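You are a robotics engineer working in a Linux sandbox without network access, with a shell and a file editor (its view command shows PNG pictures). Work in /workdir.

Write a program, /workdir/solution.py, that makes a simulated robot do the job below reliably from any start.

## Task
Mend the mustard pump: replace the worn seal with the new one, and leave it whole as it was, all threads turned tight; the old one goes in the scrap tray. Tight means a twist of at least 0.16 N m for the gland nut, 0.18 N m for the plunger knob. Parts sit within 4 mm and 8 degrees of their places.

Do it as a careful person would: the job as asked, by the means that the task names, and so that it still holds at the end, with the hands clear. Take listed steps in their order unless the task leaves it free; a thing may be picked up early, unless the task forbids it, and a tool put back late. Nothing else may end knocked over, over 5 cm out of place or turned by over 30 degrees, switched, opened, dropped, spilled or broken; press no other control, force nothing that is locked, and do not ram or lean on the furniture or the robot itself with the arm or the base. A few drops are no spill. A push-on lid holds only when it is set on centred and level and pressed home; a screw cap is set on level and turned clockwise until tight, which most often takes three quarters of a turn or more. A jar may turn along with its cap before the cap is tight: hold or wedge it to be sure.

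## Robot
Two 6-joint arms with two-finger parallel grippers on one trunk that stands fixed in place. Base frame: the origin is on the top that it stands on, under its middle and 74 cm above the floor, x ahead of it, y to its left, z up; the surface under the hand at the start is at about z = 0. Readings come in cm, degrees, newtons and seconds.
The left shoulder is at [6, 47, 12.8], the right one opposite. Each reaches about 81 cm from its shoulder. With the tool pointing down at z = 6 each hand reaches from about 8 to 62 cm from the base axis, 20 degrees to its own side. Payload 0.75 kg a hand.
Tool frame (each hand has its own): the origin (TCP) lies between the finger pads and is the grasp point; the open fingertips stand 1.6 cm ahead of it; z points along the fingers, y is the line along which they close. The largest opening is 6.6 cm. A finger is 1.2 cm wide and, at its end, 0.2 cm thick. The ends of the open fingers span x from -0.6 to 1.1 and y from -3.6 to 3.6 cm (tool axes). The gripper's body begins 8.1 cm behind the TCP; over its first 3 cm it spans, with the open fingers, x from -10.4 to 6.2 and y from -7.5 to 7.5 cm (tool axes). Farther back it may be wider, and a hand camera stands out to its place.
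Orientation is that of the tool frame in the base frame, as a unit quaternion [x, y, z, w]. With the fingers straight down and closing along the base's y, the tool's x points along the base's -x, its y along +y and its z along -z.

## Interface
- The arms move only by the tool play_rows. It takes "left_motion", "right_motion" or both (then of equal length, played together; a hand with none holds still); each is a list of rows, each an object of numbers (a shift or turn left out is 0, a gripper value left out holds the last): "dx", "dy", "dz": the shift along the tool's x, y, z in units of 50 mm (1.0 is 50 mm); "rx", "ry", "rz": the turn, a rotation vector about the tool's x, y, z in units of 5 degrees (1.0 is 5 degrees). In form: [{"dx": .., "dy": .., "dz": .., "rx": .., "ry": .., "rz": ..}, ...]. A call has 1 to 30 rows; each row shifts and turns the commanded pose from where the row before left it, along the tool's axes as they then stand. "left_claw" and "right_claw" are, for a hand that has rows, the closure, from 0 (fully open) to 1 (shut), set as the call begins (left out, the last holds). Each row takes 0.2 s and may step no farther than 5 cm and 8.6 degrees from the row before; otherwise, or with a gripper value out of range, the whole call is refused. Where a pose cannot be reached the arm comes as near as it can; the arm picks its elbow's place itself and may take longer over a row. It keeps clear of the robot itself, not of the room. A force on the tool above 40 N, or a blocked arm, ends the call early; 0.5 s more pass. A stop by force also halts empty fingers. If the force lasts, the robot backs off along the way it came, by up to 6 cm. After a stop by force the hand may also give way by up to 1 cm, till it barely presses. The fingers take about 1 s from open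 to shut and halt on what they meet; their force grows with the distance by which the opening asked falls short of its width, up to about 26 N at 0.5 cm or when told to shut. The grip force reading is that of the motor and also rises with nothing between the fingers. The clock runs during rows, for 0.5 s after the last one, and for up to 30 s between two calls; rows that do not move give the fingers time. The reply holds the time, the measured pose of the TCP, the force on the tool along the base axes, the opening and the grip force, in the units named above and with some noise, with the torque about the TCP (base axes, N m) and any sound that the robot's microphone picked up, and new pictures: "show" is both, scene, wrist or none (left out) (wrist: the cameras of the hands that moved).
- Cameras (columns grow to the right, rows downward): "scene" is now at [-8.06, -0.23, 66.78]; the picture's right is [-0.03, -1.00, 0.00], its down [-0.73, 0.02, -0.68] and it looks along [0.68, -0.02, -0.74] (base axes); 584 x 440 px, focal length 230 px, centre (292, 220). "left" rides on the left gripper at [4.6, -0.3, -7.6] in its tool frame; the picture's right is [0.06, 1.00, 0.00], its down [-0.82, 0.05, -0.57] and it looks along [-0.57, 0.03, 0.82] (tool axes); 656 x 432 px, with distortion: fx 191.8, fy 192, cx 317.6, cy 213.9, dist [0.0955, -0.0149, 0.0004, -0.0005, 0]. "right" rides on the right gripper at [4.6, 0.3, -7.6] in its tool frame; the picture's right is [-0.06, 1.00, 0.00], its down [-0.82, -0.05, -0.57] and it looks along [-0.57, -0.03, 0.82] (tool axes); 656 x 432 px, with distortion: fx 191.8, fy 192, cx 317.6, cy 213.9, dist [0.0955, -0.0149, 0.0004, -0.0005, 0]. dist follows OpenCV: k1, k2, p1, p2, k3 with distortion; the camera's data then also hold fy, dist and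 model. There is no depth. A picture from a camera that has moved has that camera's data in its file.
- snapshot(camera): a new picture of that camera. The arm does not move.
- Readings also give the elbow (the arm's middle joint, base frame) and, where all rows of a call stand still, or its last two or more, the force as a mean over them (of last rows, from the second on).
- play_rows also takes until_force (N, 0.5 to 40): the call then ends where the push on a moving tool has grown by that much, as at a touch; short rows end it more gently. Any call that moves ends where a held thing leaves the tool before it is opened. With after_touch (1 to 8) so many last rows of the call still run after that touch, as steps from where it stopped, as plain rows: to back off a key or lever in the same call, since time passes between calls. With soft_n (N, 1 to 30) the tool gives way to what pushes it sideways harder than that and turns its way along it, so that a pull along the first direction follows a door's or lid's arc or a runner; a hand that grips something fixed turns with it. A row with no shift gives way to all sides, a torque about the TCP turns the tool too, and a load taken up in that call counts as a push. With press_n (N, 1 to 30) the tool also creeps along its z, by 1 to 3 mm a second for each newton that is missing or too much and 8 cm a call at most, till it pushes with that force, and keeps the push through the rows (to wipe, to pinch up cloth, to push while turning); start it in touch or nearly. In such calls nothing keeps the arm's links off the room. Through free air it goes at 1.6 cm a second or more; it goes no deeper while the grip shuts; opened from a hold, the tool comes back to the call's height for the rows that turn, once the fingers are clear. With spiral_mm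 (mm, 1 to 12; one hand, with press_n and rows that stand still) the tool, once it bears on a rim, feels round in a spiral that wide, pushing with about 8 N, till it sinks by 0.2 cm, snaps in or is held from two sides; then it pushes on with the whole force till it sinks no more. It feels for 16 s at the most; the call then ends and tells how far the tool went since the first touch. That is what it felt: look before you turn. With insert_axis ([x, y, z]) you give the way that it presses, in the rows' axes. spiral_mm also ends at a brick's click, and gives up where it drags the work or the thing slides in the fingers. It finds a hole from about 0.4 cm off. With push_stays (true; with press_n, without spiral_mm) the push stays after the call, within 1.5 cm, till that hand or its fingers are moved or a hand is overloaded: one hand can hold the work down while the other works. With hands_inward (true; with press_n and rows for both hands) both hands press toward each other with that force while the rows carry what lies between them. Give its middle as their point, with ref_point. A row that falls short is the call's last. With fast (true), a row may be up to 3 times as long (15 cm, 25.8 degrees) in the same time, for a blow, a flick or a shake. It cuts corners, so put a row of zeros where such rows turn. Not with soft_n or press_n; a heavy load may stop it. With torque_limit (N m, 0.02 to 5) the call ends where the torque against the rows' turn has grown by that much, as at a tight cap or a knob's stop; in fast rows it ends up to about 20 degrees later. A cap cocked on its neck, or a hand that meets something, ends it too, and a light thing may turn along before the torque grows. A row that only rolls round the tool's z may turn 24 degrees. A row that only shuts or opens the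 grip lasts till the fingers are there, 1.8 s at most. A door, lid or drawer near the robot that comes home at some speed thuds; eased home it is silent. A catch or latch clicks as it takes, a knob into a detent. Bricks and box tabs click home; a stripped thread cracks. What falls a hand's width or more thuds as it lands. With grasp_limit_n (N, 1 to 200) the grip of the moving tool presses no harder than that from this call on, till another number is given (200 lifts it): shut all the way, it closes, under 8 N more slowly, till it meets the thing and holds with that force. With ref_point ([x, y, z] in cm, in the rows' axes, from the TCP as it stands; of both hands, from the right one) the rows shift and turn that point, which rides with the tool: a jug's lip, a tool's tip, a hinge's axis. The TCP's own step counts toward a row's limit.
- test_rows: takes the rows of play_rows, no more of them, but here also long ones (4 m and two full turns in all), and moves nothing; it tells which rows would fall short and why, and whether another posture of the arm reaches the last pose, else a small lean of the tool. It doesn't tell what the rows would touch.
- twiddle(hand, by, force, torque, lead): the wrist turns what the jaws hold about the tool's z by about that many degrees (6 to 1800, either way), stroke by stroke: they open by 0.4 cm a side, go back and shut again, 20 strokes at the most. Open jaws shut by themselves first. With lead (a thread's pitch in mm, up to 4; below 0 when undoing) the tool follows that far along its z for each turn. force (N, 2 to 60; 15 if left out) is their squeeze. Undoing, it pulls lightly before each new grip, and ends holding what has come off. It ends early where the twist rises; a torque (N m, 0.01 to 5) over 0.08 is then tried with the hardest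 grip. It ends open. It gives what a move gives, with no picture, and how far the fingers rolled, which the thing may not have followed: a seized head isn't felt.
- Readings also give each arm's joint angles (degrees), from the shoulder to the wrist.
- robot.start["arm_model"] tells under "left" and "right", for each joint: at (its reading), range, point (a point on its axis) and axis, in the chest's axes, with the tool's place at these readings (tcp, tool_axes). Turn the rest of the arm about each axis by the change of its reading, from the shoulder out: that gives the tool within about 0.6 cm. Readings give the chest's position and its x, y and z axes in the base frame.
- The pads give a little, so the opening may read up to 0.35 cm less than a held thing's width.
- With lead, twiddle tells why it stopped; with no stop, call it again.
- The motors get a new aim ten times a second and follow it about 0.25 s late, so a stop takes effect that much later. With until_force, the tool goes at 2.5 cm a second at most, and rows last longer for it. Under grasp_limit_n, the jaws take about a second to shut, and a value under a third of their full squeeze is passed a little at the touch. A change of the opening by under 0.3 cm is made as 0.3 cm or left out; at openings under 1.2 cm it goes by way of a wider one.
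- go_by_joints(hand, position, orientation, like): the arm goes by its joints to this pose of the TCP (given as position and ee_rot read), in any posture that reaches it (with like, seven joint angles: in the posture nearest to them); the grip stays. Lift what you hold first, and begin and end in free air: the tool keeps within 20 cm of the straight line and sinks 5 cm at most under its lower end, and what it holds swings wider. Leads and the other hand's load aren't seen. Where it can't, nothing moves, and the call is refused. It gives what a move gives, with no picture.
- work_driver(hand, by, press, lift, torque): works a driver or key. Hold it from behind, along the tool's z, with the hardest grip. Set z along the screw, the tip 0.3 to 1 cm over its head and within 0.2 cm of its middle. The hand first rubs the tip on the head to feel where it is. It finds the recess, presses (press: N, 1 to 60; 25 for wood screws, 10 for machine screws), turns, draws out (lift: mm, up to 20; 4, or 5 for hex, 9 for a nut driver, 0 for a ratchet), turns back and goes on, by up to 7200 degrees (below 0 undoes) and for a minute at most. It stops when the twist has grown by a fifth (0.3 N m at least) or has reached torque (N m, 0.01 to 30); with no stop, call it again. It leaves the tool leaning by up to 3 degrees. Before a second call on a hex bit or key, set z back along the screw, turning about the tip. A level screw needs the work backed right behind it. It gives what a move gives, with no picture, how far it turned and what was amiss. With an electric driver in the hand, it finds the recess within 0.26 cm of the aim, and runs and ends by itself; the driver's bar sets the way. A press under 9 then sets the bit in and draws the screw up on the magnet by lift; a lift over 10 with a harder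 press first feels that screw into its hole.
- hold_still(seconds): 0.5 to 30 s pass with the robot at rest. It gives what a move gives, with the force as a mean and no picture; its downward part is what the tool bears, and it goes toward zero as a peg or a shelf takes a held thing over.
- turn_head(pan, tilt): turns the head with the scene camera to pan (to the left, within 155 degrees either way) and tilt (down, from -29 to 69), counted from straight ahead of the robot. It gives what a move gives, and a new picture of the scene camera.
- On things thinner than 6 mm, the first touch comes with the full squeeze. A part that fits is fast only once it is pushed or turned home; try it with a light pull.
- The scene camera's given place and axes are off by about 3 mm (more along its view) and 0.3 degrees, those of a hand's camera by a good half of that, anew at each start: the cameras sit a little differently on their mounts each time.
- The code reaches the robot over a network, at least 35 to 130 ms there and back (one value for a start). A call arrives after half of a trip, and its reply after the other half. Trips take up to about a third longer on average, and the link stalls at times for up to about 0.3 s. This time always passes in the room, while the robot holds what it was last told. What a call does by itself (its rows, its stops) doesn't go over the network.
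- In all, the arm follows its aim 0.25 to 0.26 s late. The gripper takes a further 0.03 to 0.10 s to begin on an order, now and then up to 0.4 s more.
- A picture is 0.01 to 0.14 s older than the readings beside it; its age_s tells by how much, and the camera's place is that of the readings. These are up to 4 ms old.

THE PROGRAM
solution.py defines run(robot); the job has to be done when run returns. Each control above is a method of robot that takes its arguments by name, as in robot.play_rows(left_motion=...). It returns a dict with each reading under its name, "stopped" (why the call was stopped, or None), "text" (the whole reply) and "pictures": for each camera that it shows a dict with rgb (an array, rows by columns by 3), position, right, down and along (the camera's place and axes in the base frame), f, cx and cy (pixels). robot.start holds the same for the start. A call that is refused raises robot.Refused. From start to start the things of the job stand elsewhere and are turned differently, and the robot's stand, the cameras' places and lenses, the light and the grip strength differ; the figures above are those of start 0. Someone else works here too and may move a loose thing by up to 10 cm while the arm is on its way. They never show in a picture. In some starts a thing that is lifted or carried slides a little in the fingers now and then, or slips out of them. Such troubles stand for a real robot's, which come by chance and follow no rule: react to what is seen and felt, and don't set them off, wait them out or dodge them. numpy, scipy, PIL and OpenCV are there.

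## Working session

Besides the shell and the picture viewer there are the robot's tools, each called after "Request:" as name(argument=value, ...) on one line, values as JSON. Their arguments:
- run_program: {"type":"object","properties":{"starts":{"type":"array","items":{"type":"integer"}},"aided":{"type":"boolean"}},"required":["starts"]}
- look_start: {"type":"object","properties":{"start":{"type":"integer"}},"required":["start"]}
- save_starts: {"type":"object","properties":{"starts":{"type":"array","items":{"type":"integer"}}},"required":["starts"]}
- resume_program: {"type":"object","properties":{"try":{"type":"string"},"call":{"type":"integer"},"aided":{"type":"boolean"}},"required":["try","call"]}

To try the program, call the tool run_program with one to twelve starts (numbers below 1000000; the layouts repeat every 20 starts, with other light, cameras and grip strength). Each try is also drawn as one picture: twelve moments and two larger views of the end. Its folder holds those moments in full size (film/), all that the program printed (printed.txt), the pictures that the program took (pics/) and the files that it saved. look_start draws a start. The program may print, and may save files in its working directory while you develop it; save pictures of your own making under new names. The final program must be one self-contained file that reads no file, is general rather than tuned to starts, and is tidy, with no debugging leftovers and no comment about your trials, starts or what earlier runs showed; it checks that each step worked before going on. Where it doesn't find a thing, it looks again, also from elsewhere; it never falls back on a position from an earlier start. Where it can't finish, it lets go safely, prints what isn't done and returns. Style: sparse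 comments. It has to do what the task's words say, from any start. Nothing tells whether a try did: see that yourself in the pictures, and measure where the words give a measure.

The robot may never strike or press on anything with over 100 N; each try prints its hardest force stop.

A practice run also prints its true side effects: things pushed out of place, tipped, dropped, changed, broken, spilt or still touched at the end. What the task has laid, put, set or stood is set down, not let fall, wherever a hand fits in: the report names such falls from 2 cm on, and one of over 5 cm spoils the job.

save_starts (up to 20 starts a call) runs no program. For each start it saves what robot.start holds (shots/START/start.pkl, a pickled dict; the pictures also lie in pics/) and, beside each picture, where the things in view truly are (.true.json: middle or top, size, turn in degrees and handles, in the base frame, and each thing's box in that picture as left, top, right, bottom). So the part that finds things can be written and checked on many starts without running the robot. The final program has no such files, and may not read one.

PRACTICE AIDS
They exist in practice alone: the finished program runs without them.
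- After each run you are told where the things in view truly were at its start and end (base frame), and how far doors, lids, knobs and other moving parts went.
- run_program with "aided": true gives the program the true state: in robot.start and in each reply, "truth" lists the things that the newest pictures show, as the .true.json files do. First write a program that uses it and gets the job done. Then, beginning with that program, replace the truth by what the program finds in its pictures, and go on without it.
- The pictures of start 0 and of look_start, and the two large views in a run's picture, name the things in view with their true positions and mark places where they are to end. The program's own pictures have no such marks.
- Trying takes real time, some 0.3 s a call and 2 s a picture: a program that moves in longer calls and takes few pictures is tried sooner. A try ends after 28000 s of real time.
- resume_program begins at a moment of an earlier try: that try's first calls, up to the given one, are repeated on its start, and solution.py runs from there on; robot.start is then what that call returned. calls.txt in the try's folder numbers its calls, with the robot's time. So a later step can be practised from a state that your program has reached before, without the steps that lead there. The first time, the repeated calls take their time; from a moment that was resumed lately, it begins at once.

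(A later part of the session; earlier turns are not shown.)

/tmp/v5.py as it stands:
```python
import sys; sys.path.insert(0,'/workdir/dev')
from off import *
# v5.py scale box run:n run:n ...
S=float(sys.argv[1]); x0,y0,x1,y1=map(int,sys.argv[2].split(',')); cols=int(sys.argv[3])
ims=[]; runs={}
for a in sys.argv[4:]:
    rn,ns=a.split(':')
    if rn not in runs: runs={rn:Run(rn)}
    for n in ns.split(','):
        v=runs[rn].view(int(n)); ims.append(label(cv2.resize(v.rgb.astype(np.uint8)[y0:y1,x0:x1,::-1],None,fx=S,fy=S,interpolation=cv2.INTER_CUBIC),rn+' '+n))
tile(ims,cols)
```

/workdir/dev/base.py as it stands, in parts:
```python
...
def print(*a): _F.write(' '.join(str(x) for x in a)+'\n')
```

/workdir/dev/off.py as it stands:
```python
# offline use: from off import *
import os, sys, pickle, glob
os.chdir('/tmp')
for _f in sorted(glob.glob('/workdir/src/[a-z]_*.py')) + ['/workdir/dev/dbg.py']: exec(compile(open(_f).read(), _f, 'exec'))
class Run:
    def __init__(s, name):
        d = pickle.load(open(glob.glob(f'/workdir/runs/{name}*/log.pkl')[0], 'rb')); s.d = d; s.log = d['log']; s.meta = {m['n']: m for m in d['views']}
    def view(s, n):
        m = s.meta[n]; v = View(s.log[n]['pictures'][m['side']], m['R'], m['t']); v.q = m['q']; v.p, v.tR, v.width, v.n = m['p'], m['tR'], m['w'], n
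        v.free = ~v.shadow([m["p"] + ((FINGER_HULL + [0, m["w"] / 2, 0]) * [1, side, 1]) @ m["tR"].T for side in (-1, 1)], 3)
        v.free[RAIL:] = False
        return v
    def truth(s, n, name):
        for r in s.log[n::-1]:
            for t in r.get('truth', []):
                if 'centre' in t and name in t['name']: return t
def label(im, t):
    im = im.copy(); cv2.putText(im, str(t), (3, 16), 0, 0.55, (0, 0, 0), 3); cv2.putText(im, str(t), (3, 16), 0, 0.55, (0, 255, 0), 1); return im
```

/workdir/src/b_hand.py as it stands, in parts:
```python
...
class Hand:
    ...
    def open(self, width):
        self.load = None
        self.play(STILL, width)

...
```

```bash
cd /workdir && grep -h "^pump" runs/038*/dbg.txt runs/035*/dbg.txt; python - <<'E'
import pickle,glob,numpy as np
np.set_printoptions(precision=1,suppress=True,linewidth=200)
for r in ('038_start62','038_start84','038_start44','038_start80','038_start89'):
    print(r)
    for i in range(1,12):
        try: d=pickle.load(open(f'runs/{r}/cp_{i}.pkl','rb'))
        except FileNotFoundError: continue
        print('  ',i,*[h['sag'] for h in d['hands']])
E
ls runs/038_start87/film; python /tmp/v5.py 1 0,0,656,432 2 038_start87:225,235,240,253
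```

```text
pump [29.2   1.89  0.  ] [-1.    0.07  0.  ] seal [ 17.75 -14.93   0.5 ] worker left
pump [29.29  1.95  0.  ] [-1.    0.03  0.  ] seal [ 34.36 -11.64   0.5 ] worker left
pump [28.67 -7.95  0.  ] [-0.99 -0.14  0.  ] seal [ 42.19 -33.21   0.5 ] worker right
pump [24.61 -8.14  0.  ] [-1.   -0.03  0.  ] seal [ 21.42 -19.04   0.5 ] worker right
pump [29.34 -3.1   0.  ] [-1.   -0.03  0.  ] seal [ 36.17 -32.02   0.5 ] worker right
pump [29.68  2.09  0.  ] [-1.    0.07  0.  ] seal [ 18.34 -15.23   0.5 ] worker left
pump [29.31 -7.89  0.  ] [-1.   -0.03  0.  ] seal [ 21.08 -27.27   0.5 ] worker right
pump [25.24  2.44  0.  ] [-0.83  0.56  0.  ] seal None worker left
pump [29.49  2.31  0.  ] [-0.9  -0.44  0.  ] seal [ 23.22 -29.38   0.5 ] worker left
pump [29.28 -8.3   0.  ] [-0.99 -0.14  0.  ] seal [ 43.13 -33.58   0.5 ] worker right
pump [29.95 -3.43  0.  ] [-1.   -0.03  0.  ] seal [  5.89 -16.58   0.5 ] worker right
pump [24.43 -8.16  0.  ] [-0.99 -0.14  0.  ] seal [  6.87 -23.55   0.5 ] worker right
pump [29.18  1.84  0.  ] [-1.    0.07  0.  ] seal [ 17.74 -14.91   0.5 ] worker left
pump [29.44 -3.62  0.  ] [-1.    0.03  0.  ] seal [ 13.22 -24.27   0.5 ] worker right
pump [24.46 -8.18  0.  ] [-1.   -0.03  0.  ] seal [  6.98 -23.51   0.5 ] worker right
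pump [18.98 -3.14  0.  ] [-1.   -0.03  0.  ] seal [  7.97 -29.07   0.5 ] worker right
pump [29.28  1.97  0.  ] [-1.    0.07  0.  ] seal [ 34.36 -11.64   0.5 ] worker left
pump [24.52 -7.96  0.  ] [-1.    0.03  0.  ] seal None worker right
pump [29.65  2.36  0.  ] [-0.99  0.14  0.  ] seal [ 23.13 -29.57   0.5 ] worker left
pump [29.87 -2.98  0.  ] [-0.99 -0.14  0.  ] seal [ 30.75 -16.31   0.5 ] worker right
pump [28.67 -7.94  0.  ] [-0.99 -0.14  0.  ] seal [ 42.19 -33.21   0.5 ] worker right
pump [24.65 -3.09  0.  ] [-1.   -0.03  0.  ] seal [ 32.91 -18.71   0.5 ] worker right
pump [29.22  6.97  0.  ] [-0.79  0.62  0.  ] seal [ 26.74 -27.89   0.5 ] worker left
pump [24.46  2.27  0.  ] [-1.    0.03  0.  ] seal [ 31.54 -16.25   0.5 ] worker left
038_start62
   1 [-0.1 -0.1  0.6 -0.  -0.4  0.1] [ 0.   0.  -0.3  0.4 -0.   0. ]
   2 [-0.2  0.  -0.4  0.3  0.2 -0.7] [ 0.   0.  -0.3  0.4 -0.   0. ]
   3 [-0.  -0.1 -0.4 -0.2 -0.1 -0.3] [ 0.   0.  -0.3  0.4 -0.   0. ]
   4 [-0.5 -0.9 -0.2  0.7  0.6 -1.2] [ 0.   0.  -0.3  0.4 -0.   0. ]
   5 [ 0.2  0.1 -1.5 -0.2  0.9 -0.6] [ 0.   0.  -0.3  0.4 -0.   0. ]
   6 [-0.5  0.1 -0.9 -0.2  0.8 -0.6] [ 0.   0.  -0.3  0.4 -0.   0. ]
   7 [-0.2  0.2 -1.   0.3  0.7 -0.6] [-0.3 -1.1 -0.3  0.4  0.2 -0.3]
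   8 [-0.7  0.7 -3.6  0.5  0.8 -0.8] [-0.3 -1.1 -0.3  0.4  0.2 -0.3]
   9 [ -1.3   5.3 -16.2   0.5   7.2  -1.5] [-0.3 -1.1 -0.3  0.4  0.2 -0.3]
038_start84
   1 [ 0.1  0.   1.4 -0.2 -0.8  0.3] [-0.2  0.  -0.3  0.5 -0.3 -0.2]
   2 [-0.2 -0.   0.2  0.1 -0.6 -0.7] [-0.2  0.  -0.3  0.5 -0.3 -0.2]
   3 [-0.1  0.1 -0.6 -0.3  0.3 -0.6] [-0.2  0.  -0.3  0.5 -0.3 -0.2]
   4 [ 0.2 -0.2 -0.8 -0.5  0.5 -0.4] [-0.2  0.  -0.3  0.5 -0.3 -0.2]
   5 [-0.1 -0.9  0.2  0.5  0.5 -0.7] [-0.2  0.  -0.3  0.5 -0.3 -0.2]
   6 [-0.1 -0.2 -0.5 -0.6  0.7 -0.6] [-0.2  0.  -0.3  0.5 -0.3 -0.2]
   7 [-0.1  0.1 -0.9 -0.1  0.6 -0.7] [-0.1 -1.   0.2  0.2 -0.1 -0. ]
   8 [-0.2  0.5 -2.1 -0.2  1.6 -0.8] [-0.1 -1.   0.2  0.2 -0.1 -0. ]
   9 [ -0.    3.  -10.4  -0.4   6.   -2.7] [-0.1 -1.   0.2  0.2 -0.1 -0. ]
   10 [ -0.    6.5 -16.1  -0.8   8.8  -3.6] [-0.1 -1.   0.2  0.2 -0.1 -0. ]
038_start44
   1 [-0.1 -0.3  0.9  0.1 -0.6  0.1] [ 1.1  0.  -0.4 -0.6  0.3  0.8]
   2 [-0.1 -0.2  0.3  0.1 -0.3 -0.2] [ 1.1  0.  -0.4 -0.6  0.3  0.8]
   3 [-0.1 -0.1 -0.1 -0.  -0.  -0.2] [ 1.1  0.  -0.4 -0.6  0.3  0.8]
   4 [-0.2 -0.3 -0.2 -0.2  0.3 -0.6] [ 1.1  0.  -0.4 -0.6  0.3  0.8]
   5 [-0.4 -0.5  0.1  0.8  0.3 -0.9] [ 1.1  0.  -0.4 -0.6  0.3  0.8]
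   6 [-0.3 -0.  -0.5 -0.3  0.6 -0.6] [ 1.1  0.  -0.4 -0.6  0.3  0.8]
   7 [-0.2 -1.  -0.2  0.1 -0.  -0.3] [ 1.  -0.3 -0.4 -0.5  0.2  0.9]
   8 [-0.2 -0.4 -0.5  0.   0.5 -0.5] [ 1.  -0.3 -0.4 -0.5  0.2  0.9]
   9 [-0.2  0.7 -5.1  0.2  3.3 -2. ] [ 1.  -0.3 -0.4 -0.5  0.2  0.9]
   10 [-0.   1.3 -7.9  0.1  4.8 -3.8] [ 1.  -0.3 -0.4 -0.5  0.2  0.9]
   11 [-0.2  0.5 -8.   0.4  4.3 -4.6] [ 1.  -0.3 -0.4 -0.5  0.2  0.9]
038_start80
   1 [ 0.1  0.  -0.2  0.2 -0.1 -0.1] [ 0.  -0.4  0.8 -0.  -0.3  0.1]
   2 [ 0.1  0.  -0.2  0.2 -0.1 -0.1] [ 0.1 -0.   0.2  0.4 -0.4 -0. ]
   3 [ 0.1  0.  -0.2  0.2 -0.1 -0.1] [-0.  -0.3  0.4 -0.  -0.4  0.3]
   4 [ 0.1  0.  -0.2  0.2 -0.1 -0.1] [ 0.3  0.2 -0.1  0.4  0.2  0.5]
   5 [ 0.1  0.  -0.2  0.2 -0.1 -0.1] [ 0.3 -0.1 -0.4  0.7  0.3  0.1]
   6 [-0.1 -1.  -0.3  0.6  0.5 -0.3] [ 0.4 -0.9  0.1 -0.4 -0.   1. ]
   7 [-0.1 -0.7 -0.3  0.3  0.5 -0.3] [-0.1 -1.3  1.1  0.1 -0.6  0.5]
   8 [-0.1 -0.7 -0.3  0.3  0.5 -0.3] [-0.1 -1.7  2.   0.3 -1.   0.7]
   9 [-0.1 -0.7 -0.3  0.3  0.5 -0.3] [-0.4 -1.7 -2.1  0.4  1.7  1.1]
   10 [-0.1 -0.7 -0.3  0.3  0.5 -0.3] [-0.4 -1.4 -2.2  0.3  1.8  1.5]
   11 [-0.1 -0.7 -0.3  0.3  0.5 -0.3] [-0.4 -2.  -0.2  0.3  0.   2.1]
038_start89
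   1 [-0.2  0.  -0.4  0.2 -0.  -0.1] [-0.1  0.   0.   0.  -0.   0. ]
   2 [-0.2  0.  -0.4  0.2 -0.  -0.1] [ 0.1 -0.6  0.3  0.3 -0.2 -0.1]
   3 [-0.2  0.  -0.4  0.2 -0.  -0.1] [-0.2 -0.6  0.4  0.  -0.3 -0.3]
   4 [-0.2  0.  -0.4  0.2 -0.  -0.1] [ 0.3 -0.6 -0.5  0.6  0.6  0.9]
   5 [-0.2  0.  -0.4  0.2 -0.  -0.1] [-0.  -0.7 -0.4  0.4  0.3  0.4]
   6 [ 0.  -0.8 -0.1  0.9 -0.1 -1. ] [ 0.  -0.7 -0.6 -0.1  0.6  0.5]
   7 [ 0.  -0.8 -0.1  0.5 -0.1 -0.4] [-0.2 -0.6 -0.2  0.3  0.1  0.3]
   8 [ 0.  -0.8 -0.1  0.5 -0.1 -0.4] [-0.4 -0.6 -0.3  0.3  0.2  0.2]
   9 [ 0.  -0.8 -0.1  0.5 -0.1 -0.4] [-0.3 -0.9 -3.   0.3  2.2  0.3]
   10 [ 0.  -0.8 -0.1  0.5 -0.1 -0.4] [-0.3 -0.4 -3.1  0.4  2.5  0.4]
   11 [ 0.  -0.8 -0.1  0.5 -0.1 -0.4] [-0.5 -0.6 -1.9  0.6  1.3  0.6]
00_0s.png
01_22s.png
02_59s.png
03_82s.png
04_108s.png
05_138s.png
06_215s.png
07_269s.png
08_335s.png
09_416s.png
10_550s.png
11_600s.png
```

View /tmp/m.png

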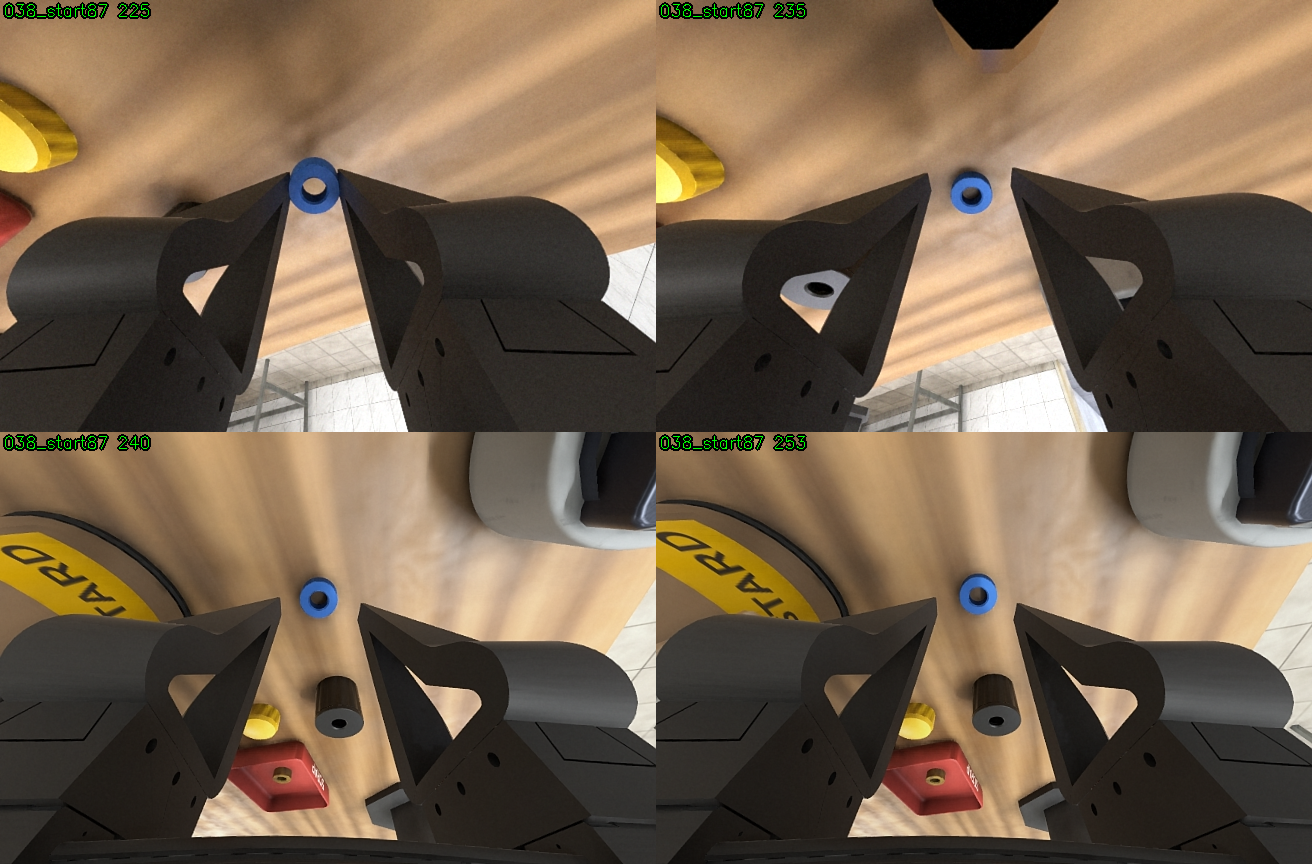

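```bash
cd /workdir; wc -l src/*; cat src/a_vision.py src/b_hand.py
```

```text
  333 src/a_vision.py
  302 src/b_hand.py
  106 src/c_parts.py
  146 src/d_table.py
  688 src/e_job.py
 1575 total
"""Replaces the worn seal of the mustard pump. Lengths are in cm, angles in degrees."""
from contextlib import suppress
from itertools import islice

import cv2
import numpy as np
from scipy.ndimage import distance_transform_edt, map_coordinates
from scipy.spatial.transform import Rotation

UP = np.array([0., 0., 1.])
FLAT = np.array([1., 1., 0.])
CELL = .5
GROUND = np.stack(np.meshgrid(np.arange(-15, 75, CELL), np.arange(-70, 70, CELL), 0., indexing='ij'), -1)[:, :, 0]


def unit(v):
    return v / (np.linalg.norm(v, axis=-1, keepdims=True) + 1e-12)


def rot(v):
    return cv2.Rodrigues(np.radians(np.asarray(v, float)))[0]


def rotvec(R):
    return Rotation.from_matrix(R).as_rotvec(degrees=True)


def angle(a, b):
    return float(np.degrees(np.arccos(np.clip(a @ b, -1, 1))))


def basis(axis, toward):
    e = unit(toward - axis * (axis @ toward))
    return np.stack([e, np.cross(axis, e), axis], 1)


def heading(degrees):
    return rot(degrees * UP)[:, 0]


def rims(r, z0, z1, foot, axis=UP, n=16):
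    """Points on the two rims of a cylinder."""
    th = np.arange(n) * 2 * np.pi / n
    P = np.concatenate([np.c_[r * np.cos(th), r * np.sin(th), np.full(n, z)] for z in (z0, z1)])
    return foot + P @ basis(axis, np.array([.6, .7, .1])).T


def refine(residual, x, sigma, weight, scale, rounds=3):
    """Robust Gauss-Newton with a zero-mean prior on x."""
    for _ in range(rounds):
        r = residual(x)
        J = np.stack([(residual(x + 1e-4 * e) - r) / 1e-4 for e in np.eye(len(x))], 1)
        Jw = J.T * (weight / (1 + (r / scale) ** 2))
        x = x - np.linalg.solve(Jw @ J + np.diag(sigma ** -2.), Jw @ r + x / sigma ** 2)
    return x


class Shape:
    """A round part: solids (r, z0, z1) and the edges (arc, r, z, channel) that it shows, true to within rough."""

    def __init__(self, solids, edges, rough=0.):
        self.solids, self.edges, self.rough = solids, edges, rough
        self.radius = max(s[0] for s in solids)
        self.height = max(s[2] for s in solids)


class View:
    """A picture and its camera."""

    def __init__(self, pic, R=None, t=None):
        self.rgb = pic['rgb'].astype(np.float32)
        if R is None:
            u, _, v = np.linalg.svd(np.stack([pic['right'], pic['down'], pic['along']], 1))
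            R, t = u @ v, np.array(pic['position'], float)
        self.R, self.t = R, t
        self.K = np.array([[pic['f'], 0, pic['cx']], [0, pic.get('fy', pic['f']), pic['cy']], [0, 0, 1.]])
        self.dist = np.array(pic.get('dist', [0.] * 5), float)
        self.h, self.w = self.rgb.shape[:2]
        self.free = self.changed = np.ones((self.h, self.w), bool)
        self.cache = {}

    def pixels(self, Q):
        z = np.maximum(Q[..., 2], .5)
        x, y = Q[..., 0] / z, Q[..., 1] / z
        k1, k2, p1, p2, _ = self.dist
        r2 = np.minimum(x * x + y * y, 4.5)
        g = 1 + k1 * r2 + k2 * r2 * r2
        x, y = x * g + 2 * p1 * x * y + p2 * (r2 + 2 * x * x), y * g + p1 * (r2 + 2 * y * y) + 2 * p2 * x * y
        return np.stack([self.K[0, 0] * x + self.K[0, 2], self.K[1, 1] * y + self.K[1, 2]], -1)

    def project(self, P):
        return self.pixels((np.asarray(P, float) - self.t) @ self.R)

    def rays(self, uv):
        uv = np.asarray(uv, float).reshape(-1, 1, 2)
        n = cv2.undistortPointsIter(uv, self.K, self.dist, None, None, (3, 30, 1e-6))[:, 0]
        return unit(np.c_[n, np.ones(len(n))]) @ self.R.T

    def on_plane(self, uv, z):
        d = self.rays(uv)
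        return self.t + d * ((z - self.t[2]) / np.minimum(d[:, 2:], -1e-3))

    def sees(self, uv):
        u, v = np.round(uv).astype(int).T
        inside = (u > 4) & (u < self.w - 5) & (v > 4) & (v < self.h - 5)
        return inside & self.free[np.clip(v, 0, self.h - 1), np.clip(u, 0, self.w - 1)]

    def values(self, image, P):
        """What an image of this view holds at those of these points that are in sight."""
        uv = self.project(P)
        u, v = uv[self.sees(uv)].round().astype(int).T
        return image[v, u]

    def hull(self, P):
        return cv2.convexHull(np.clip(self.project(P), -2000, 2000).round().astype(np.int32))

    def shadow(self, bodies, margin=0):
        """The pixels that these convex bodies cover."""
        out = np.zeros((self.h, self.w), np.uint8)
        for P in bodies:
            if ((P - self.t) @ self.R[:, 2]).max() > 1:
                cv2.fillConvexPoly(out, self.hull(P), 1)
        return cv2.dilate(out, np.ones((2 * margin + 1,) * 2, np.uint8)) > 0

    def mask(self, colour):
        if 'tints' not in self.cache:
            r, g, b = cv2.split(np.log(cv2.GaussianBlur(self.rgb, (0, 0), .8) + 8))
            tints = np.stack([r - g, g - b, (r + g + b) / 3], -1)
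            top = self.values(tints, GROUND[30:140:3, 60:220:3].reshape(-1, 3))
            top = np.r_[top[(top[:, 0] > .1) & (abs(top[:, 1] - top[:, 0] - .15) < .25)], [WOOD]]
            wood = np.median(top[top[:, :2].sum(1) >= np.median(top[:, :2].sum(1))], 0)
            wood = np.median(np.r_[top[abs(top - wood)[:, :2].sum(1) < .15], [wood]], 0)
            self.cache['tints'] = cv2.split(tints - wood)
        return COLOURS[colour](*self.cache['tints']) & self.free

    def compare(self, earlier):
        """Notes what has changed since an earlier picture, if that was taken from the same place."""
        if np.linalg.norm(rotvec(self.R.T @ earlier.R)) < .3:
            now, then = (np.log(cv2.GaussianBlur(view.rgb, (0, 0), .8) + 25) for view in (self, earlier))
            self.changed = abs(now - then - np.median(now - then, (0, 1))).max(2) > .13

    def channel(self, name):
        if name not in self.cache:
            r, g, b = cv2.split(cv2.GaussianBlur(self.rgb, (0, 0), .6))
            self.cache[name] = CHANNELS[name](r, g, b)
        return self.cache[name]


def closed(image, size):
    return cv2.morphologyEx(image, cv2.MORPH_CLOSE, cv2.getStructuringElement(cv2.MORPH_ELLIPSE, (size, size)))


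def texture(level):
    """High where fine bright and dark lines lie close together."""
    return closed(np.minimum(closed(level, 5) + closed(-level, 5), .3), 9)


def contrast(level):
    mean, square = (cv2.GaussianBlur(x, (0, 0), 2) for x in (level, level ** 2))
    return np.sqrt(np.maximum(square - mean ** 2, 0))


# Each channel is higher on its part than around it; a step of 1 is a faint edge.
CHANNELS = {
    'yellow': lambda r, g, b: (np.minimum(r, g) - b) / 10,
    'grey': lambda r, g, b: 20 * (b - r) / ((r + g + b) / 3 + 30),
    'dark': lambda r, g, b: -(r + g + b) / 24,
    'black': lambda r, g, b: CHANNELS['dark'](r, g, b) + .6 * CHANNELS['grey'](r, g, b),
    'white': lambda r, g, b: (b - .4 * r) / 7,
    'blue': lambda r, g, b: (b - r) / 8,
    'ochre': lambda r, g, b: 20 * (2 * np.log(g + 8) - np.log(r + 8) - np.log(b + 8)),
    'coil': lambda r, g, b: 12 * texture(np.log((r + g + b) / 3 + 25)) + .6 * closed(CHANNELS['grey'](r, g, b), 7),
}

# Colours by their log red/green, log green/blue and log brightness, each less that of the table top.
WOOD = np.float32([.25, .35, 4.65])
COLOURS = {
    'wood': lambda a, b, v: (abs(a) < .09) & (abs(b) < .15) & (a + b > -.17),
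    'red': lambda a, b, v: (a > .25) & (a - b > .3),
    'yellow': lambda a, b, v: (b > .5) & (a < .15),
    'ochre': lambda a, b, v: (b - 1.5 * a > .17) & (b > .08) & (b < .55),
    'blue': lambda a, b, v: a + b < -.95,
    'white': lambda a, b, v: (a + b < -.2) & (a + b > -.9) & (v > 0),
    'black': lambda a, b, v: (a + b < -.2) & (a + b > -.9) & (v < -.1) | (v < -1.2),
    'steel': lambda a, b, v: (a + b < -.17) & (a + b > -.9) & (v > -.55),
    'grey': lambda a, b, v: (a + b < -.17) & (a + b > -.9),
    'coil': lambda a, b, v: (closed(-a - b, 7) > .08) & (a + b > -.9) & (contrast(v) > .08),
}


def hidden(P, eye, solids):
    out = np.zeros(len(P), bool)
    D = eye - P + [0, 0, 1e-9]
    nearest = -(P[:, :2] * D[:, :2]).sum(1) / ((D[:, :2] ** 2).sum(1) + 1e-9)
    for r, z0, z1 in solids:
        ta, tb = (z0 - P[:, 2]) / D[:, 2], (z1 - P[:, 2]) / D[:, 2]
        lo, hi = np.maximum(np.minimum(ta, tb), 0), np.minimum(np.maximum(ta, tb), 1)
        t = np.clip(nearest, lo, np.maximum(hi, lo))
        out |= (hi > lo) & (np.linalg.norm(P[:, :2] + t[:, None] * D[:, :2], axis=1) < r)
    return out


def outline(edge, eye, focal):
    """Points, tangents and outward normals of an edge, for an eye in the x-z plane."""
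    arc, r, z = edge[:3]
    limb = np.arccos(min(r / (eye[0] + 1e-9), 1))
    if arc in ('top', 'bottom'):
        arc = 'far' if (eye[2] > z) == (arc == 'top') else 'near'
    if arc == 'side':
        n = max(2, int((z[1] - z[0]) * 3)) if limb > .3 else 0
        zs, th = np.tile(np.linspace(z[0], z[1], n + 2)[1:-1], 2), np.repeat([limb, -limb], n)
        T = np.tile(UP, (2 * n, 1))
    else:
        n = int(np.clip(1.8 * r * focal / np.hypot(eye[0], eye[2] - z), 20, 120))
        th = (np.arange(n) + .5) / n * 2 * np.pi - np.pi
        lo, hi = {'far': (limb, 4), 'back': (1.9, 4), 'near': (0, limb), 'all': (0, 4)}[arc]
        th = th[(abs(th) > lo) & (abs(th) < hi)]
        zs, T = th * 0 + z, np.stack([-np.sin(th), np.cos(th), th * 0], 1)
    N = np.stack([np.cos(th), np.sin(th), th * 0], 1)
    return N * r + zs[:, None] * UP, T, N


def edge_points(view, shapes, foot, axis, levels, blockers):
    B = basis(axis, view.t - foot)
    eye, groups = (view.t - foot) @ B, []
    for i, (shape, h) in enumerate(zip(shapes, levels)):
        own = [(r - .06, z0 + .03, z1 - .03) for r, z0, z1 in shape.solids]
        above = [(r + .12, z0 + k + .03, z1 + k + .1) for other, k in zip(shapes[i + 1:], levels[i + 1:])
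                 for r, z0, z1 in other.solids]
        for edge in shape.edges:
            P, T, N = outline(edge, eye - h * UP, view.K[0, 0])
            W = foot + (P + h * UP) @ B.T
            uv = view.project(W)
            n = unit(view.project(W + .01 * T @ B.T) - uv)[:, ::-1] * [1, -1]
            n *= np.sign(((view.project(W + .01 * N @ B.T) - uv) * n).sum(1))[:, None]
            ok = view.sees(uv) & ~hidden(P, eye - h * UP, own) & ~hidden(P + h * UP, eye, above)
            if edge[0] == 'top':
                ok &= ~hidden(P, 2 * P - eye + h * UP, own)
            for other, c, a in blockers:
                C = basis(a, view.t - c)
                ok &= ~hidden((W - c) @ C, (view.t - c) @ C, [(r + .2, z0 - .15, z1 + .15) for r, z0, z1 in other.solids])
            if ok.any():
                groups.append(dict(part=np.full(ok.sum(), i), channel=edge[3], P=P[ok], uv=uv[ok], n=n[ok]))
    return B, groups


def find_edges(view, channel, uv, n, reach):
    """Offset along each normal at which the channel falls most, and a weight for it."""
    t = np.arange(-reach - 1, reach + 1.01, .5)
    profile = 0
    for side in (-1, 0, 1):
        q = uv[:, None] + n[:, None] * t[:, None] + side * n[:, None, ::-1] * [1, -1]
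        profile = profile + map_coordinates(view.channel(channel), [q[..., 1], q[..., 0]], order=1, mode='nearest') / 3
    G, t = profile[:, :-4] - profile[:, 4:], t[2:-2]
    peak = (G[:, 1:-1] >= G[:, :-2]) & (G[:, 1:-1] > G[:, 2:])
    score = np.where(peak, G[:, 1:-1] * (1 - .5 * (t[1:-1] / reach) ** 2), 0)
    k, i = score.argmax(1) + 1, np.arange(len(uv))
    before, top, after = G[i, k - 1], G[i, k], G[i, k + 1]
    offset = t[k] + .5 * np.clip(.5 * (before - after) / np.minimum(before - 2 * top + after, -1e-6), -1, 1)
    return offset, np.where(score.max(1) > 0, np.clip(top - .6, 0, 1), 0)


def best_shift(view, groups, reach):
    d = np.arange(-reach, reach + 1)
    score = np.zeros((len(d), len(d)))
    for g in groups:
        gy, gx = np.gradient(cv2.GaussianBlur(view.channel(g['channel']), (0, 0), 1.5))
        u, v = g['uv'].round().astype(int).T[:, :, None, None]
        u, v = np.clip(u + d, 0, view.w - 1), np.clip(v + d[:, None], 0, view.h - 1)
        fall = -(gx[v, u] * g['n'][:, 0, None, None] + gy[v, u] * g['n'][:, 1, None, None])
        score += (np.clip(fall, -.3, 1) * view.free[v, u]).sum(0)
    row, col = np.unravel_index(score.argmax(), score.shape)
    return np.array([d[col], d[row]], float)


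def patches(view, mask, shape, z):
    """Middles, taken at height z, of the patches that are about as large as the shape would be there."""
    mask = cv2.morphologyEx(mask.astype(np.uint8), cv2.MORPH_CLOSE, np.ones((3, 3), np.uint8))
    _, _, stats, middles = cv2.connectedComponentsWithStats(mask)
    found = []
    for area, uv in zip(stats[1:, 4], middles[1:]):
        if area > 5 and view.rays(uv)[0, 2] < -.2:
            p = view.on_plane(uv, z)[0]
            size = area / (cv2.contourArea(view.hull(rims(shape.radius, -shape.height / 2, shape.height / 2, p))) + 1)
            if .12 < size < 2.2:
                found.append((abs(np.log(size)), p))
    return [p for _, p in sorted(found, key=lambda f: f[0])]


class Fit:
    """Pose of coaxial shapes in a view, from a guess and how far off it may be."""

    def __init__(self, view, shapes, foot, axis, levels=(0,), shift=.5, tilt=2., slide=0., search=0, blockers=()):
        count, levels = len(shapes), np.array(levels, float)
        sigma = np.r_[np.ones(3) * shift, [np.radians(tilt)] * 2, np.ones(count) * slide] + 1e-5
        pivot, across = levels.mean() + shapes[-1].height / 2, basis(axis, view.t - foot)[:, :2]

        def pose(x):
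            a = unit(axis + across @ x[3:5])
            return foot + pivot * (axis - a) + x[:3], a, levels + x[5:]

        def residual(x):
            c, a, h = pose(x)
            return ((view.project(c + (P + h[part, None] * UP) @ basis(a, B[:, 0]).T) - found) * n).sum(1)

        x, slack = np.zeros(5 + count), max(1, shapes[0].rough * view.K[0, 0] / np.linalg.norm(view.t - foot))
        self.view, self.foot, self.axis, self.levels = view, foot, axis, levels
        self.share, self.count = np.zeros(count), np.zeros(count, int)
        for reach in (0,) * bool(search) + (6, 4, 2.5, 2, 2):
            B, groups = edge_points(view, shapes, *pose(x), blockers)
            if not groups:
                return
            P, uv, n, part = (np.concatenate([g[k] for g in groups]) for k in ('P', 'uv', 'n', 'part'))
            if reach:
                reach = max(reach, round(1.5 * slack))
                offset, weight = np.hstack([find_edges(view, g['channel'], g['uv'], g['n'], reach) for g in groups])
                found = uv + n * offset[:, None]
                x = refine(residual, x, sigma, weight * 1.5, reach / 4)
            else:
                shifts = [best_shift(view, [g for g in groups if g['part'][0] == i], search) for i in range(count)]
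                found = uv + np.array(shifts)[part]
                x = refine(residual, x, sigma, np.full(len(P), .03), 8)
        self.foot, self.axis, self.levels = pose(x)
        good = (weight > .3) & (abs(residual(x)) < slack)
        self.count = np.bincount(part[good], minlength=count)
        self.share = self.count / np.maximum(np.bincount(part, minlength=count), 1)
        self.points = (P + self.levels[part, None] * UP)[good], found[good], n[good]
        self.uv, self.good = uv, good

    def at(self, height):
        return self.foot + height * self.axis


JOINTS = [0, 1, 3, 4, 5, 6]
PLAY = np.array([.17, .85, .45, .22, .3, .3])  # how far friction leaves each joint behind its aim
RUN_UP = np.array([.3, .7, .9, .35, .5, 0])  # and how far each has to go to get over it
GIVE = 7  # by so much the upright tool may lean to reach high
OPEN = 6.6
RAIL = 385  # from this row down a hand's picture shows the gripper
TIP = 1.65
FINGER_EDGE = np.array([[1.507, 1.635, -1.5], [.928, .014, 1.712], [-.08, -.01, 1.646], [-1.762, .454, -3.]])
FINGER_HULL = np.r_[FINGER_EDGE, [[2., 3.2, -4.], [2.2, 4.5, -6.], [-2.6, .7, -5.5], [-2.6, 4.5, -5.5]]]
KEYS = ('dx', 'dy', 'dz', 'rx', 'ry', 'rz')
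STILL = np.zeros((1, 6))


class Trouble(Exception):
    pass


class FellShort(Trouble):
    pass


def lattice(*spans, step):
    """Points on the faces of a box."""
    P = np.stack(np.meshgrid(*(np.linspace(a, b, int((b - a) / step) + 2) for a, b in spans)), -1).reshape(-1, 3)
    return np.unique(P[((P == P.min(0)) | (P == P.max(0))).any(1)], axis=0)


FINGER = np.r_[lattice((-.3, 1.), (0, .3), (.6, TIP), step=1.2), lattice((-1.2, 1.4), (0, 1.2), (-1.2, -.4), step=1.4),
               lattice((-2, 1.8), (.4, 2.6), (-3.4, -2.4), step=1.5), lattice((-2.3, 2.2), (.4, 2.7), (-5.8, -4.4), step=1.6)]
BODY = np.r_[lattice((-2.4, 2.4), (-7.5, 7.5), (-9.4, -7), step=1.7), lattice((3.5, 6.2), (-1.2, 1.2), (-9, -7.2), step=1.9),
             lattice((-11.2, -7.5), (-2.7, 2.7), (-13, -9.3), step=1.9), lattice((-6, -4), (-2.7, 2.7), (-13, -10.6), step=2.5),
             lattice((-3.2, 3.2), (-3.2, 3.2), (-22, -12), step=3.4)]


class Hand:
    """One arm. Its poses are those of a model that is corrected by what its camera sees."""

    def __init__(self, robot, side):
        self.robot, self.side, self.sign = robot, side, 1 if side == 'left' else -1
        model, chest = robot.start['arm_model'][side], np.array([0, 0, robot.start['chest position'][2]])
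        self.q0, self.range = np.array(model['at'])[JOINTS], np.array(model['range'], float)[JOINTS]
        self.range[[2, 4], 0] = 25, 10  # keeps the elbow bent and the wrist from flipping
        self.points, self.axes = np.array(model['point'])[JOINTS] + chest, unit(np.array(model['axis'])[JOINTS])
        self.base = self.points[0] * FLAT
        self.p0 = np.array(model['tcp']) + chest
        self.R0 = Rotation.from_matrix(np.array(model['tool_axes']).T).as_matrix()
        self.mount = np.array([4.66, -.28 * self.sign, -7.57])
        self.mount_R = Rotation.from_euler('zyx', (90 - 4.2 * self.sign, -35, -2.42 * self.sign), degrees=True).as_matrix()
        self.fix = np.zeros(12)  # joint offsets, shift and turn of the camera
        self.sag = np.zeros(6)
        self.load, self.grip = None, None
        self.take(robot.start)
        self.along = -UP
        self.drop_aim()

    def chain(self, q):
        R, t, points, axes = np.eye(3), np.zeros(3), [], []
        for point, axis, turn in zip(self.points, self.axes, q - self.q0):
            points.append(R @ point + t)
            axes.append(R @ axis)
            Q = rot(axis * turn)
            t, R = t + R @ (point - Q @ point), R @ Q
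        return R @ self.p0 + t, R @ self.R0, np.array(points), np.array(axes)

    def pose(self, q):
        return self.chain(q + self.fix[:6])[:2]

    def jacobian(self, q):
        p, R, points, axes = self.chain(q)
        return p, R, np.vstack([np.radians(np.cross(axes, p - points).T), axes.T])

    def solve(self, p, along, roll, q):
        """Joint angles near q that put the TCP at p with the fingers pointing along; None if out of reach."""
        q = np.r_[q[:5], roll]
        for _ in range(20):
            at, R, J = self.jacobian(q + self.fix[:6])
            e = np.r_[p - at, R[:, :2].T @ np.degrees(np.cross(R[:, 2], along))]
            if abs(e).max() < 3e-3:
                return q
            J = np.vstack([J[:3], R[:, :2].T @ J[3:]])[:, :5]
            step = np.linalg.solve(J.T @ J + 1e-4 * np.eye(5), J.T @ e)
            q[:5] += step * min(1, 25 / abs(step).max())
            q[:5] = np.clip(q[:5], self.range[:5, 0] + 3, self.range[:5, 1] - 2)
        return None

    def posture(self, p, along, roll=0.):
        out = p - self.base
        yaw = self.q0[0] + self.axes[0, 2] * np.degrees(np.arctan2(out[1], out[0]) - self.heading())
        return self.solve(p, along, roll, np.array([yaw, 20, 95, 0, 70, 0]))

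    def upright(self, p, roll=0.):
        """Posture with the fingers down, or at the edge of its reach leaning outward a little."""
        for lean in np.radians(range(GIVE)):
            q = self.posture(p, unit(lean * unit((p - self.base) * FLAT) - UP), roll)
            if q is not None:
                return q

    def heading(self):
        out = self.points[4] - self.base
        return np.arctan2(out[1], out[0])

    def rolled(self, q, x):
        """q with the roll that brings the tool's x nearest to x."""
        R = self.pose(q)[1]
        roll = (q[5] - self.sign * np.degrees(np.arctan2(R[:, 1] @ x, R[:, 0] @ x)) + 180) % 360 - 180
        return np.r_[q[:5], np.clip(roll, -170, 170)]

    def placed(self, p, R, near=None):
        """Posture with the TCP at p and these tool axes; None if out of reach."""
        q = self.posture(p, R[:, 2]) if near is None else self.solve(p, R[:, 2], near[5], near)
        return None if q is None else self.rolled(q, R[:, 0])

    def backed(self, q, by):
        p, R = self.pose(q)
        return self.placed(p - by * R[:, 2], R, q)

    def take(self, reply):
        self.reply = reply
        q = np.array(reply[self.side + '_joint angles'])[JOINTS]
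        p, R, J = self.jacobian(q)
        read = Rotation.from_quat(reply[self.side + '_ee_rot']).as_matrix()
        Jw = J.T * np.array([100, 100, 100, 15, 15, 15.]) ** 2
        e = np.r_[reply[self.side + '_position'] - p, rotvec(read @ R.T)]
        self.q = q + np.linalg.solve(Jw @ J + 900 * np.eye(6), Jw @ e)
        self.p, self.R = self.pose(self.q)
        self.width, self.twist = reply[self.side + '_grip_width'], reply[self.side + '_torque'][2]
        return reply

    def drop_aim(self):
        self.lag = np.zeros(6)
        self.aim = self.chain(self.q + self.sag)[:2]

    def play(self, rows, width=None, **options):
        """Plays rows of shifts (cm) and turns (degrees) along the tool's axes."""
        options[self.side + '_motion'] = [dict(zip(KEYS, (np.array(row) / 5).tolist())) for row in rows]
        if width is not None:
            options[self.side + '_claw'] = float(np.clip(1 - width / OPEN, 0, 1))
        reply = self.take(self.robot.play_rows(**options))
        for row in rows:
            p, R = self.aim
            self.aim = p + R @ row[:3], R @ rot(row[3:])
        short = 'out of reach' in reply['text'] or np.linalg.norm(self.aim[0] - self.chain(self.q + self.sag)[0]) > 5
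        if reply['stopped'] or short or 'spiral_mm' in options:
            self.drop_aim()
        if self.load and self.slipped():
            raise Trouble(f'the {self.load.name} slipped from the fingers')
        if reply['stopped'] and not {'torque_limit', 'spiral_mm'} & set(options):
            raise Trouble(f'the {self.side} arm was stopped: {reply["stopped"]}')
        if short and 'spiral_mm' not in options:
            raise FellShort(f'the {self.side} hand did not get where it was sent')
        return reply

    def follow(self, path, touching=False):
        """Plays a joint path, aiming ahead of each joint by its friction."""
        lag, anchor, (p, R), rows = self.lag, self.q, self.aim, []
        for q in path:
            moves = abs(q - anchor) > .3 * PLAY
            lag, anchor = np.where(moves, PLAY * np.sign(q - anchor), lag), np.where(moves, q, anchor)
            p1, R1 = self.chain(q + lag + self.sag)[:2]
            for left in range(int(max(np.linalg.norm(p1 - p) / 4.8, np.linalg.norm(rotvec(R.T @ R1)) / 8.4)) + 1, 0, -1):
                rows.append(np.r_[R.T @ (p1 - p), rotvec(R.T @ R1)] / left)
                p, R = p + R @ rows[-1][:3], R @ rot(rows[-1][3:])
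        along = self.pose(path[-1])[1][:, 2]
        self.along = along if angle(along, -UP) > GIVE else -UP
        try:
            for i in range(0, len(rows), 30):
                self.play(rows[i:i + 30])
        except FellShort:
            i = np.linalg.norm(np.array(path) - self.q, axis=1).argmin()
            if np.linalg.norm(self.pose(path[i])[0] - self.p) > 2.5:
                raise
            return self.follow(path[i + 1:], touching) if path[i + 1:] else None
        behind = path[-1] + lag - self.q
        self.lag = np.clip(behind, -1.5 * PLAY, 1.5 * PLAY)
        if not touching:
            self.sag = self.sag + behind - self.lag

    def line(self, q, end, step=3.):
        """Joint path from q to end, with the TCP on a straight line if that is within reach."""
        (p0, R0), (p1, R1) = self.pose(q), self.pose(end)
        swing = abs(end[5] - q[5]) + abs(end[0] - q[0]) + angle(R0[:, 2], R1[:, 2])
        n, path = int(max(np.linalg.norm(p1 - p0) / step, swing / 7)) + 1, [q]
        for t in np.arange(1, n + 1) / n:
            along = unit(R0[:, 2] * (1 - t) + R1[:, 2] * t)
            path.append(self.solve(p0 + (p1 - p0) * t, along, q[5] + (end[5] - q[5]) * t, path[-1]))
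            if path[-1] is None or abs(path[-1] - path[-2]).max() > 20:
                return list(np.linspace(q, end, max(n, int(abs(end - q).max() / 6) + 1) + 1)[1:])
        return path[1:]

    def reach(self, p, R=None):
        """Posture at p with these tool axes, or with the present ones."""
        R = np.c_[self.R[:, :2], self.along] if R is None else R
        q = self.placed(p, R, self.q)
        if q is None and angle(R[:, 2], -UP) < GIVE:
            q = self.upright(p, self.q[5])
        if q is None:
            raise Trouble(f'the {self.side} hand does not reach {np.round(p, 1)}')
        return q

    def move(self, p, R=None, step=3., touching=False):
        self.follow(self.line(self.q, self.reach(p, R), step), touching)

    def settle(self, p, across, deep=.26):
        """Comes up to p from behind, correcting the aim each time, as sticking joints ignore small steps."""
        end = self.reach(p)
        back = self.reach(p - .6 * self.along) - end
        way = np.where([0, 1, 1, 0, 1, 0] * back > 0, -1, 1)
        start = end - way * np.maximum(abs(back), RUN_UP)
        path = self.line(self.q, start, 1.5)
        for gain in (1, .6, .6, .6, .6):
            e = self.R.T @ (p - self.p)
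            if np.hypot(*e[:2]) < across and abs(e[2]) < deep:
                break
            self.follow(path + [start, (start + end) / 2, end], True)
            self.sag, self.lag, path = self.sag + gain * (end - self.q), way * PLAY, [start]

    def relax(self, down=0.):
        """Aims where the hand is, so that it pulls on nothing."""
        (p, R), (p1, R1) = self.aim, self.chain(self.q + self.sag)[:2]
        self.lag = np.zeros(6)
        self.play([np.r_[R.T @ (p1 - down * UP - p), rotvec(R.T @ R1)] / 2] * 2)

    def feel(self):
        """Presses down and circles until what it holds sinks no more."""
        self.play(STILL, press_n=5, spiral_mm=3, insert_axis=(-UP @ self.aim[1]).tolist())

    def spin(self, roll):
        """Rolls the wrist alone."""
        turn = (roll - self.q[5]) * -self.sign
        n = int(abs(turn) // 23) + 1
        self.play([[0, 0, 0, 0, 0, turn / n]] * n)

    def shut(self, force):
        self.play(STILL, 0, grasp_limit_n=force)

    def open(self, width):
        self.load = None
        self.play(STILL, width)

    def slipped(self):
        return self.width < .72 * self.grip

    def load_pose(self):
        return self.p + self.R @ self.load.held[0], self.R @ self.load.held[1]

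    def outline(self, width):
        """Points on the hand and on what it holds, in the tool frame."""
        finger = FINGER + [0, width / 2, 0]
        held = [self.load.points(*self.load.held)] if self.load else []
        return np.concatenate([finger, finger * [1, -1, 1], BODY] + held)

    def camera(self, q, fix):
        p, R = self.chain(q + fix[:6])[:2]
        return R @ self.mount_R @ rot(fix[9:12]), p + R @ (self.mount + fix[6:9])

    def look(self):
        reply = self.play(STILL, show='wrist')
        view = View(reply['pictures'][self.side], *self.camera(self.q, self.fix))
        fingers = [self.p + ((FINGER_HULL + [0, self.width / 2, 0]) * [1, side, 1]) @ self.R.T for side in (-1, 1)]
        view.q, view.free = self.q, ~view.shadow(fingers, 3)
        view.free[RAIL:] = False
        return view

    def find_mount(self, reply):
        """Finds how the camera sits on the hand from the outline of the open fingers."""
        view = View(reply['pictures'][self.side], self.mount_R, self.mount)
        P, T = [], []
        for side in (-1, 1):
            corners = (FINGER_EDGE + [0, OPEN / 2, 0]) * [1, side, 1]
            for a, b, n in zip(corners, corners[1:], (16, 8, 20)):
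                P.append(np.linspace(a, b, n + 4)[2:-2])
                T.append(np.tile(side * (b - a), (n, 1)))
        P, T, x = np.concatenate(P), np.concatenate(T), np.zeros(3)
        for reach in (12, 10, 8, 6, 4, 3, 2, 2):
            uv = view.project(P - x)
            n = unit(view.project(P + .001 * T - x) - uv)[:, ::-1] * [-1, 1]
            offset, weight = find_edges(view, 'dark', uv, n, reach)
            x = refine(lambda x: ((view.project(P - x) - uv) * n).sum(1) - offset, x, np.full(3, .25), weight, reach / 4, 2)
        found = np.mean((abs(offset) < .7) & (weight > .3)) > .6
        self.mount = self.mount + x * found
        return found

    def calibrate(self, fits, foot):
        """Corrects the arm model so that the upright pump stands in one place in all these views."""
        def residual(x):
            out, c = [], foot + np.r_[x[12:], 0]
            for fit in fits:
                (R, t), (P, uv, n) = self.camera(fit.view.q, x), fit.points
                out.append(((fit.view.pixels((c + P @ basis(UP, t - c).T - t) @ R) - uv) * n).sum(1))
            return np.concatenate(out)

        sigma = np.array([1.2, .8, 1.2, 2, 2, 2, .03, .03, .05, .25, .25, .25, .5, .5])
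        x = refine(residual, np.zeros(14), sigma, .3, 30)
        x = refine(residual, x, sigma, .3, 1)
        self.misfit = np.mean(abs(residual(x)) > 1.5)
        if self.misfit > .15:
            raise Trouble('the views of the pump do not agree')
        self.fix = x[:12]
        self.p, self.R = self.pose(self.q)
        return foot + np.r_[x[12:], 0]
```

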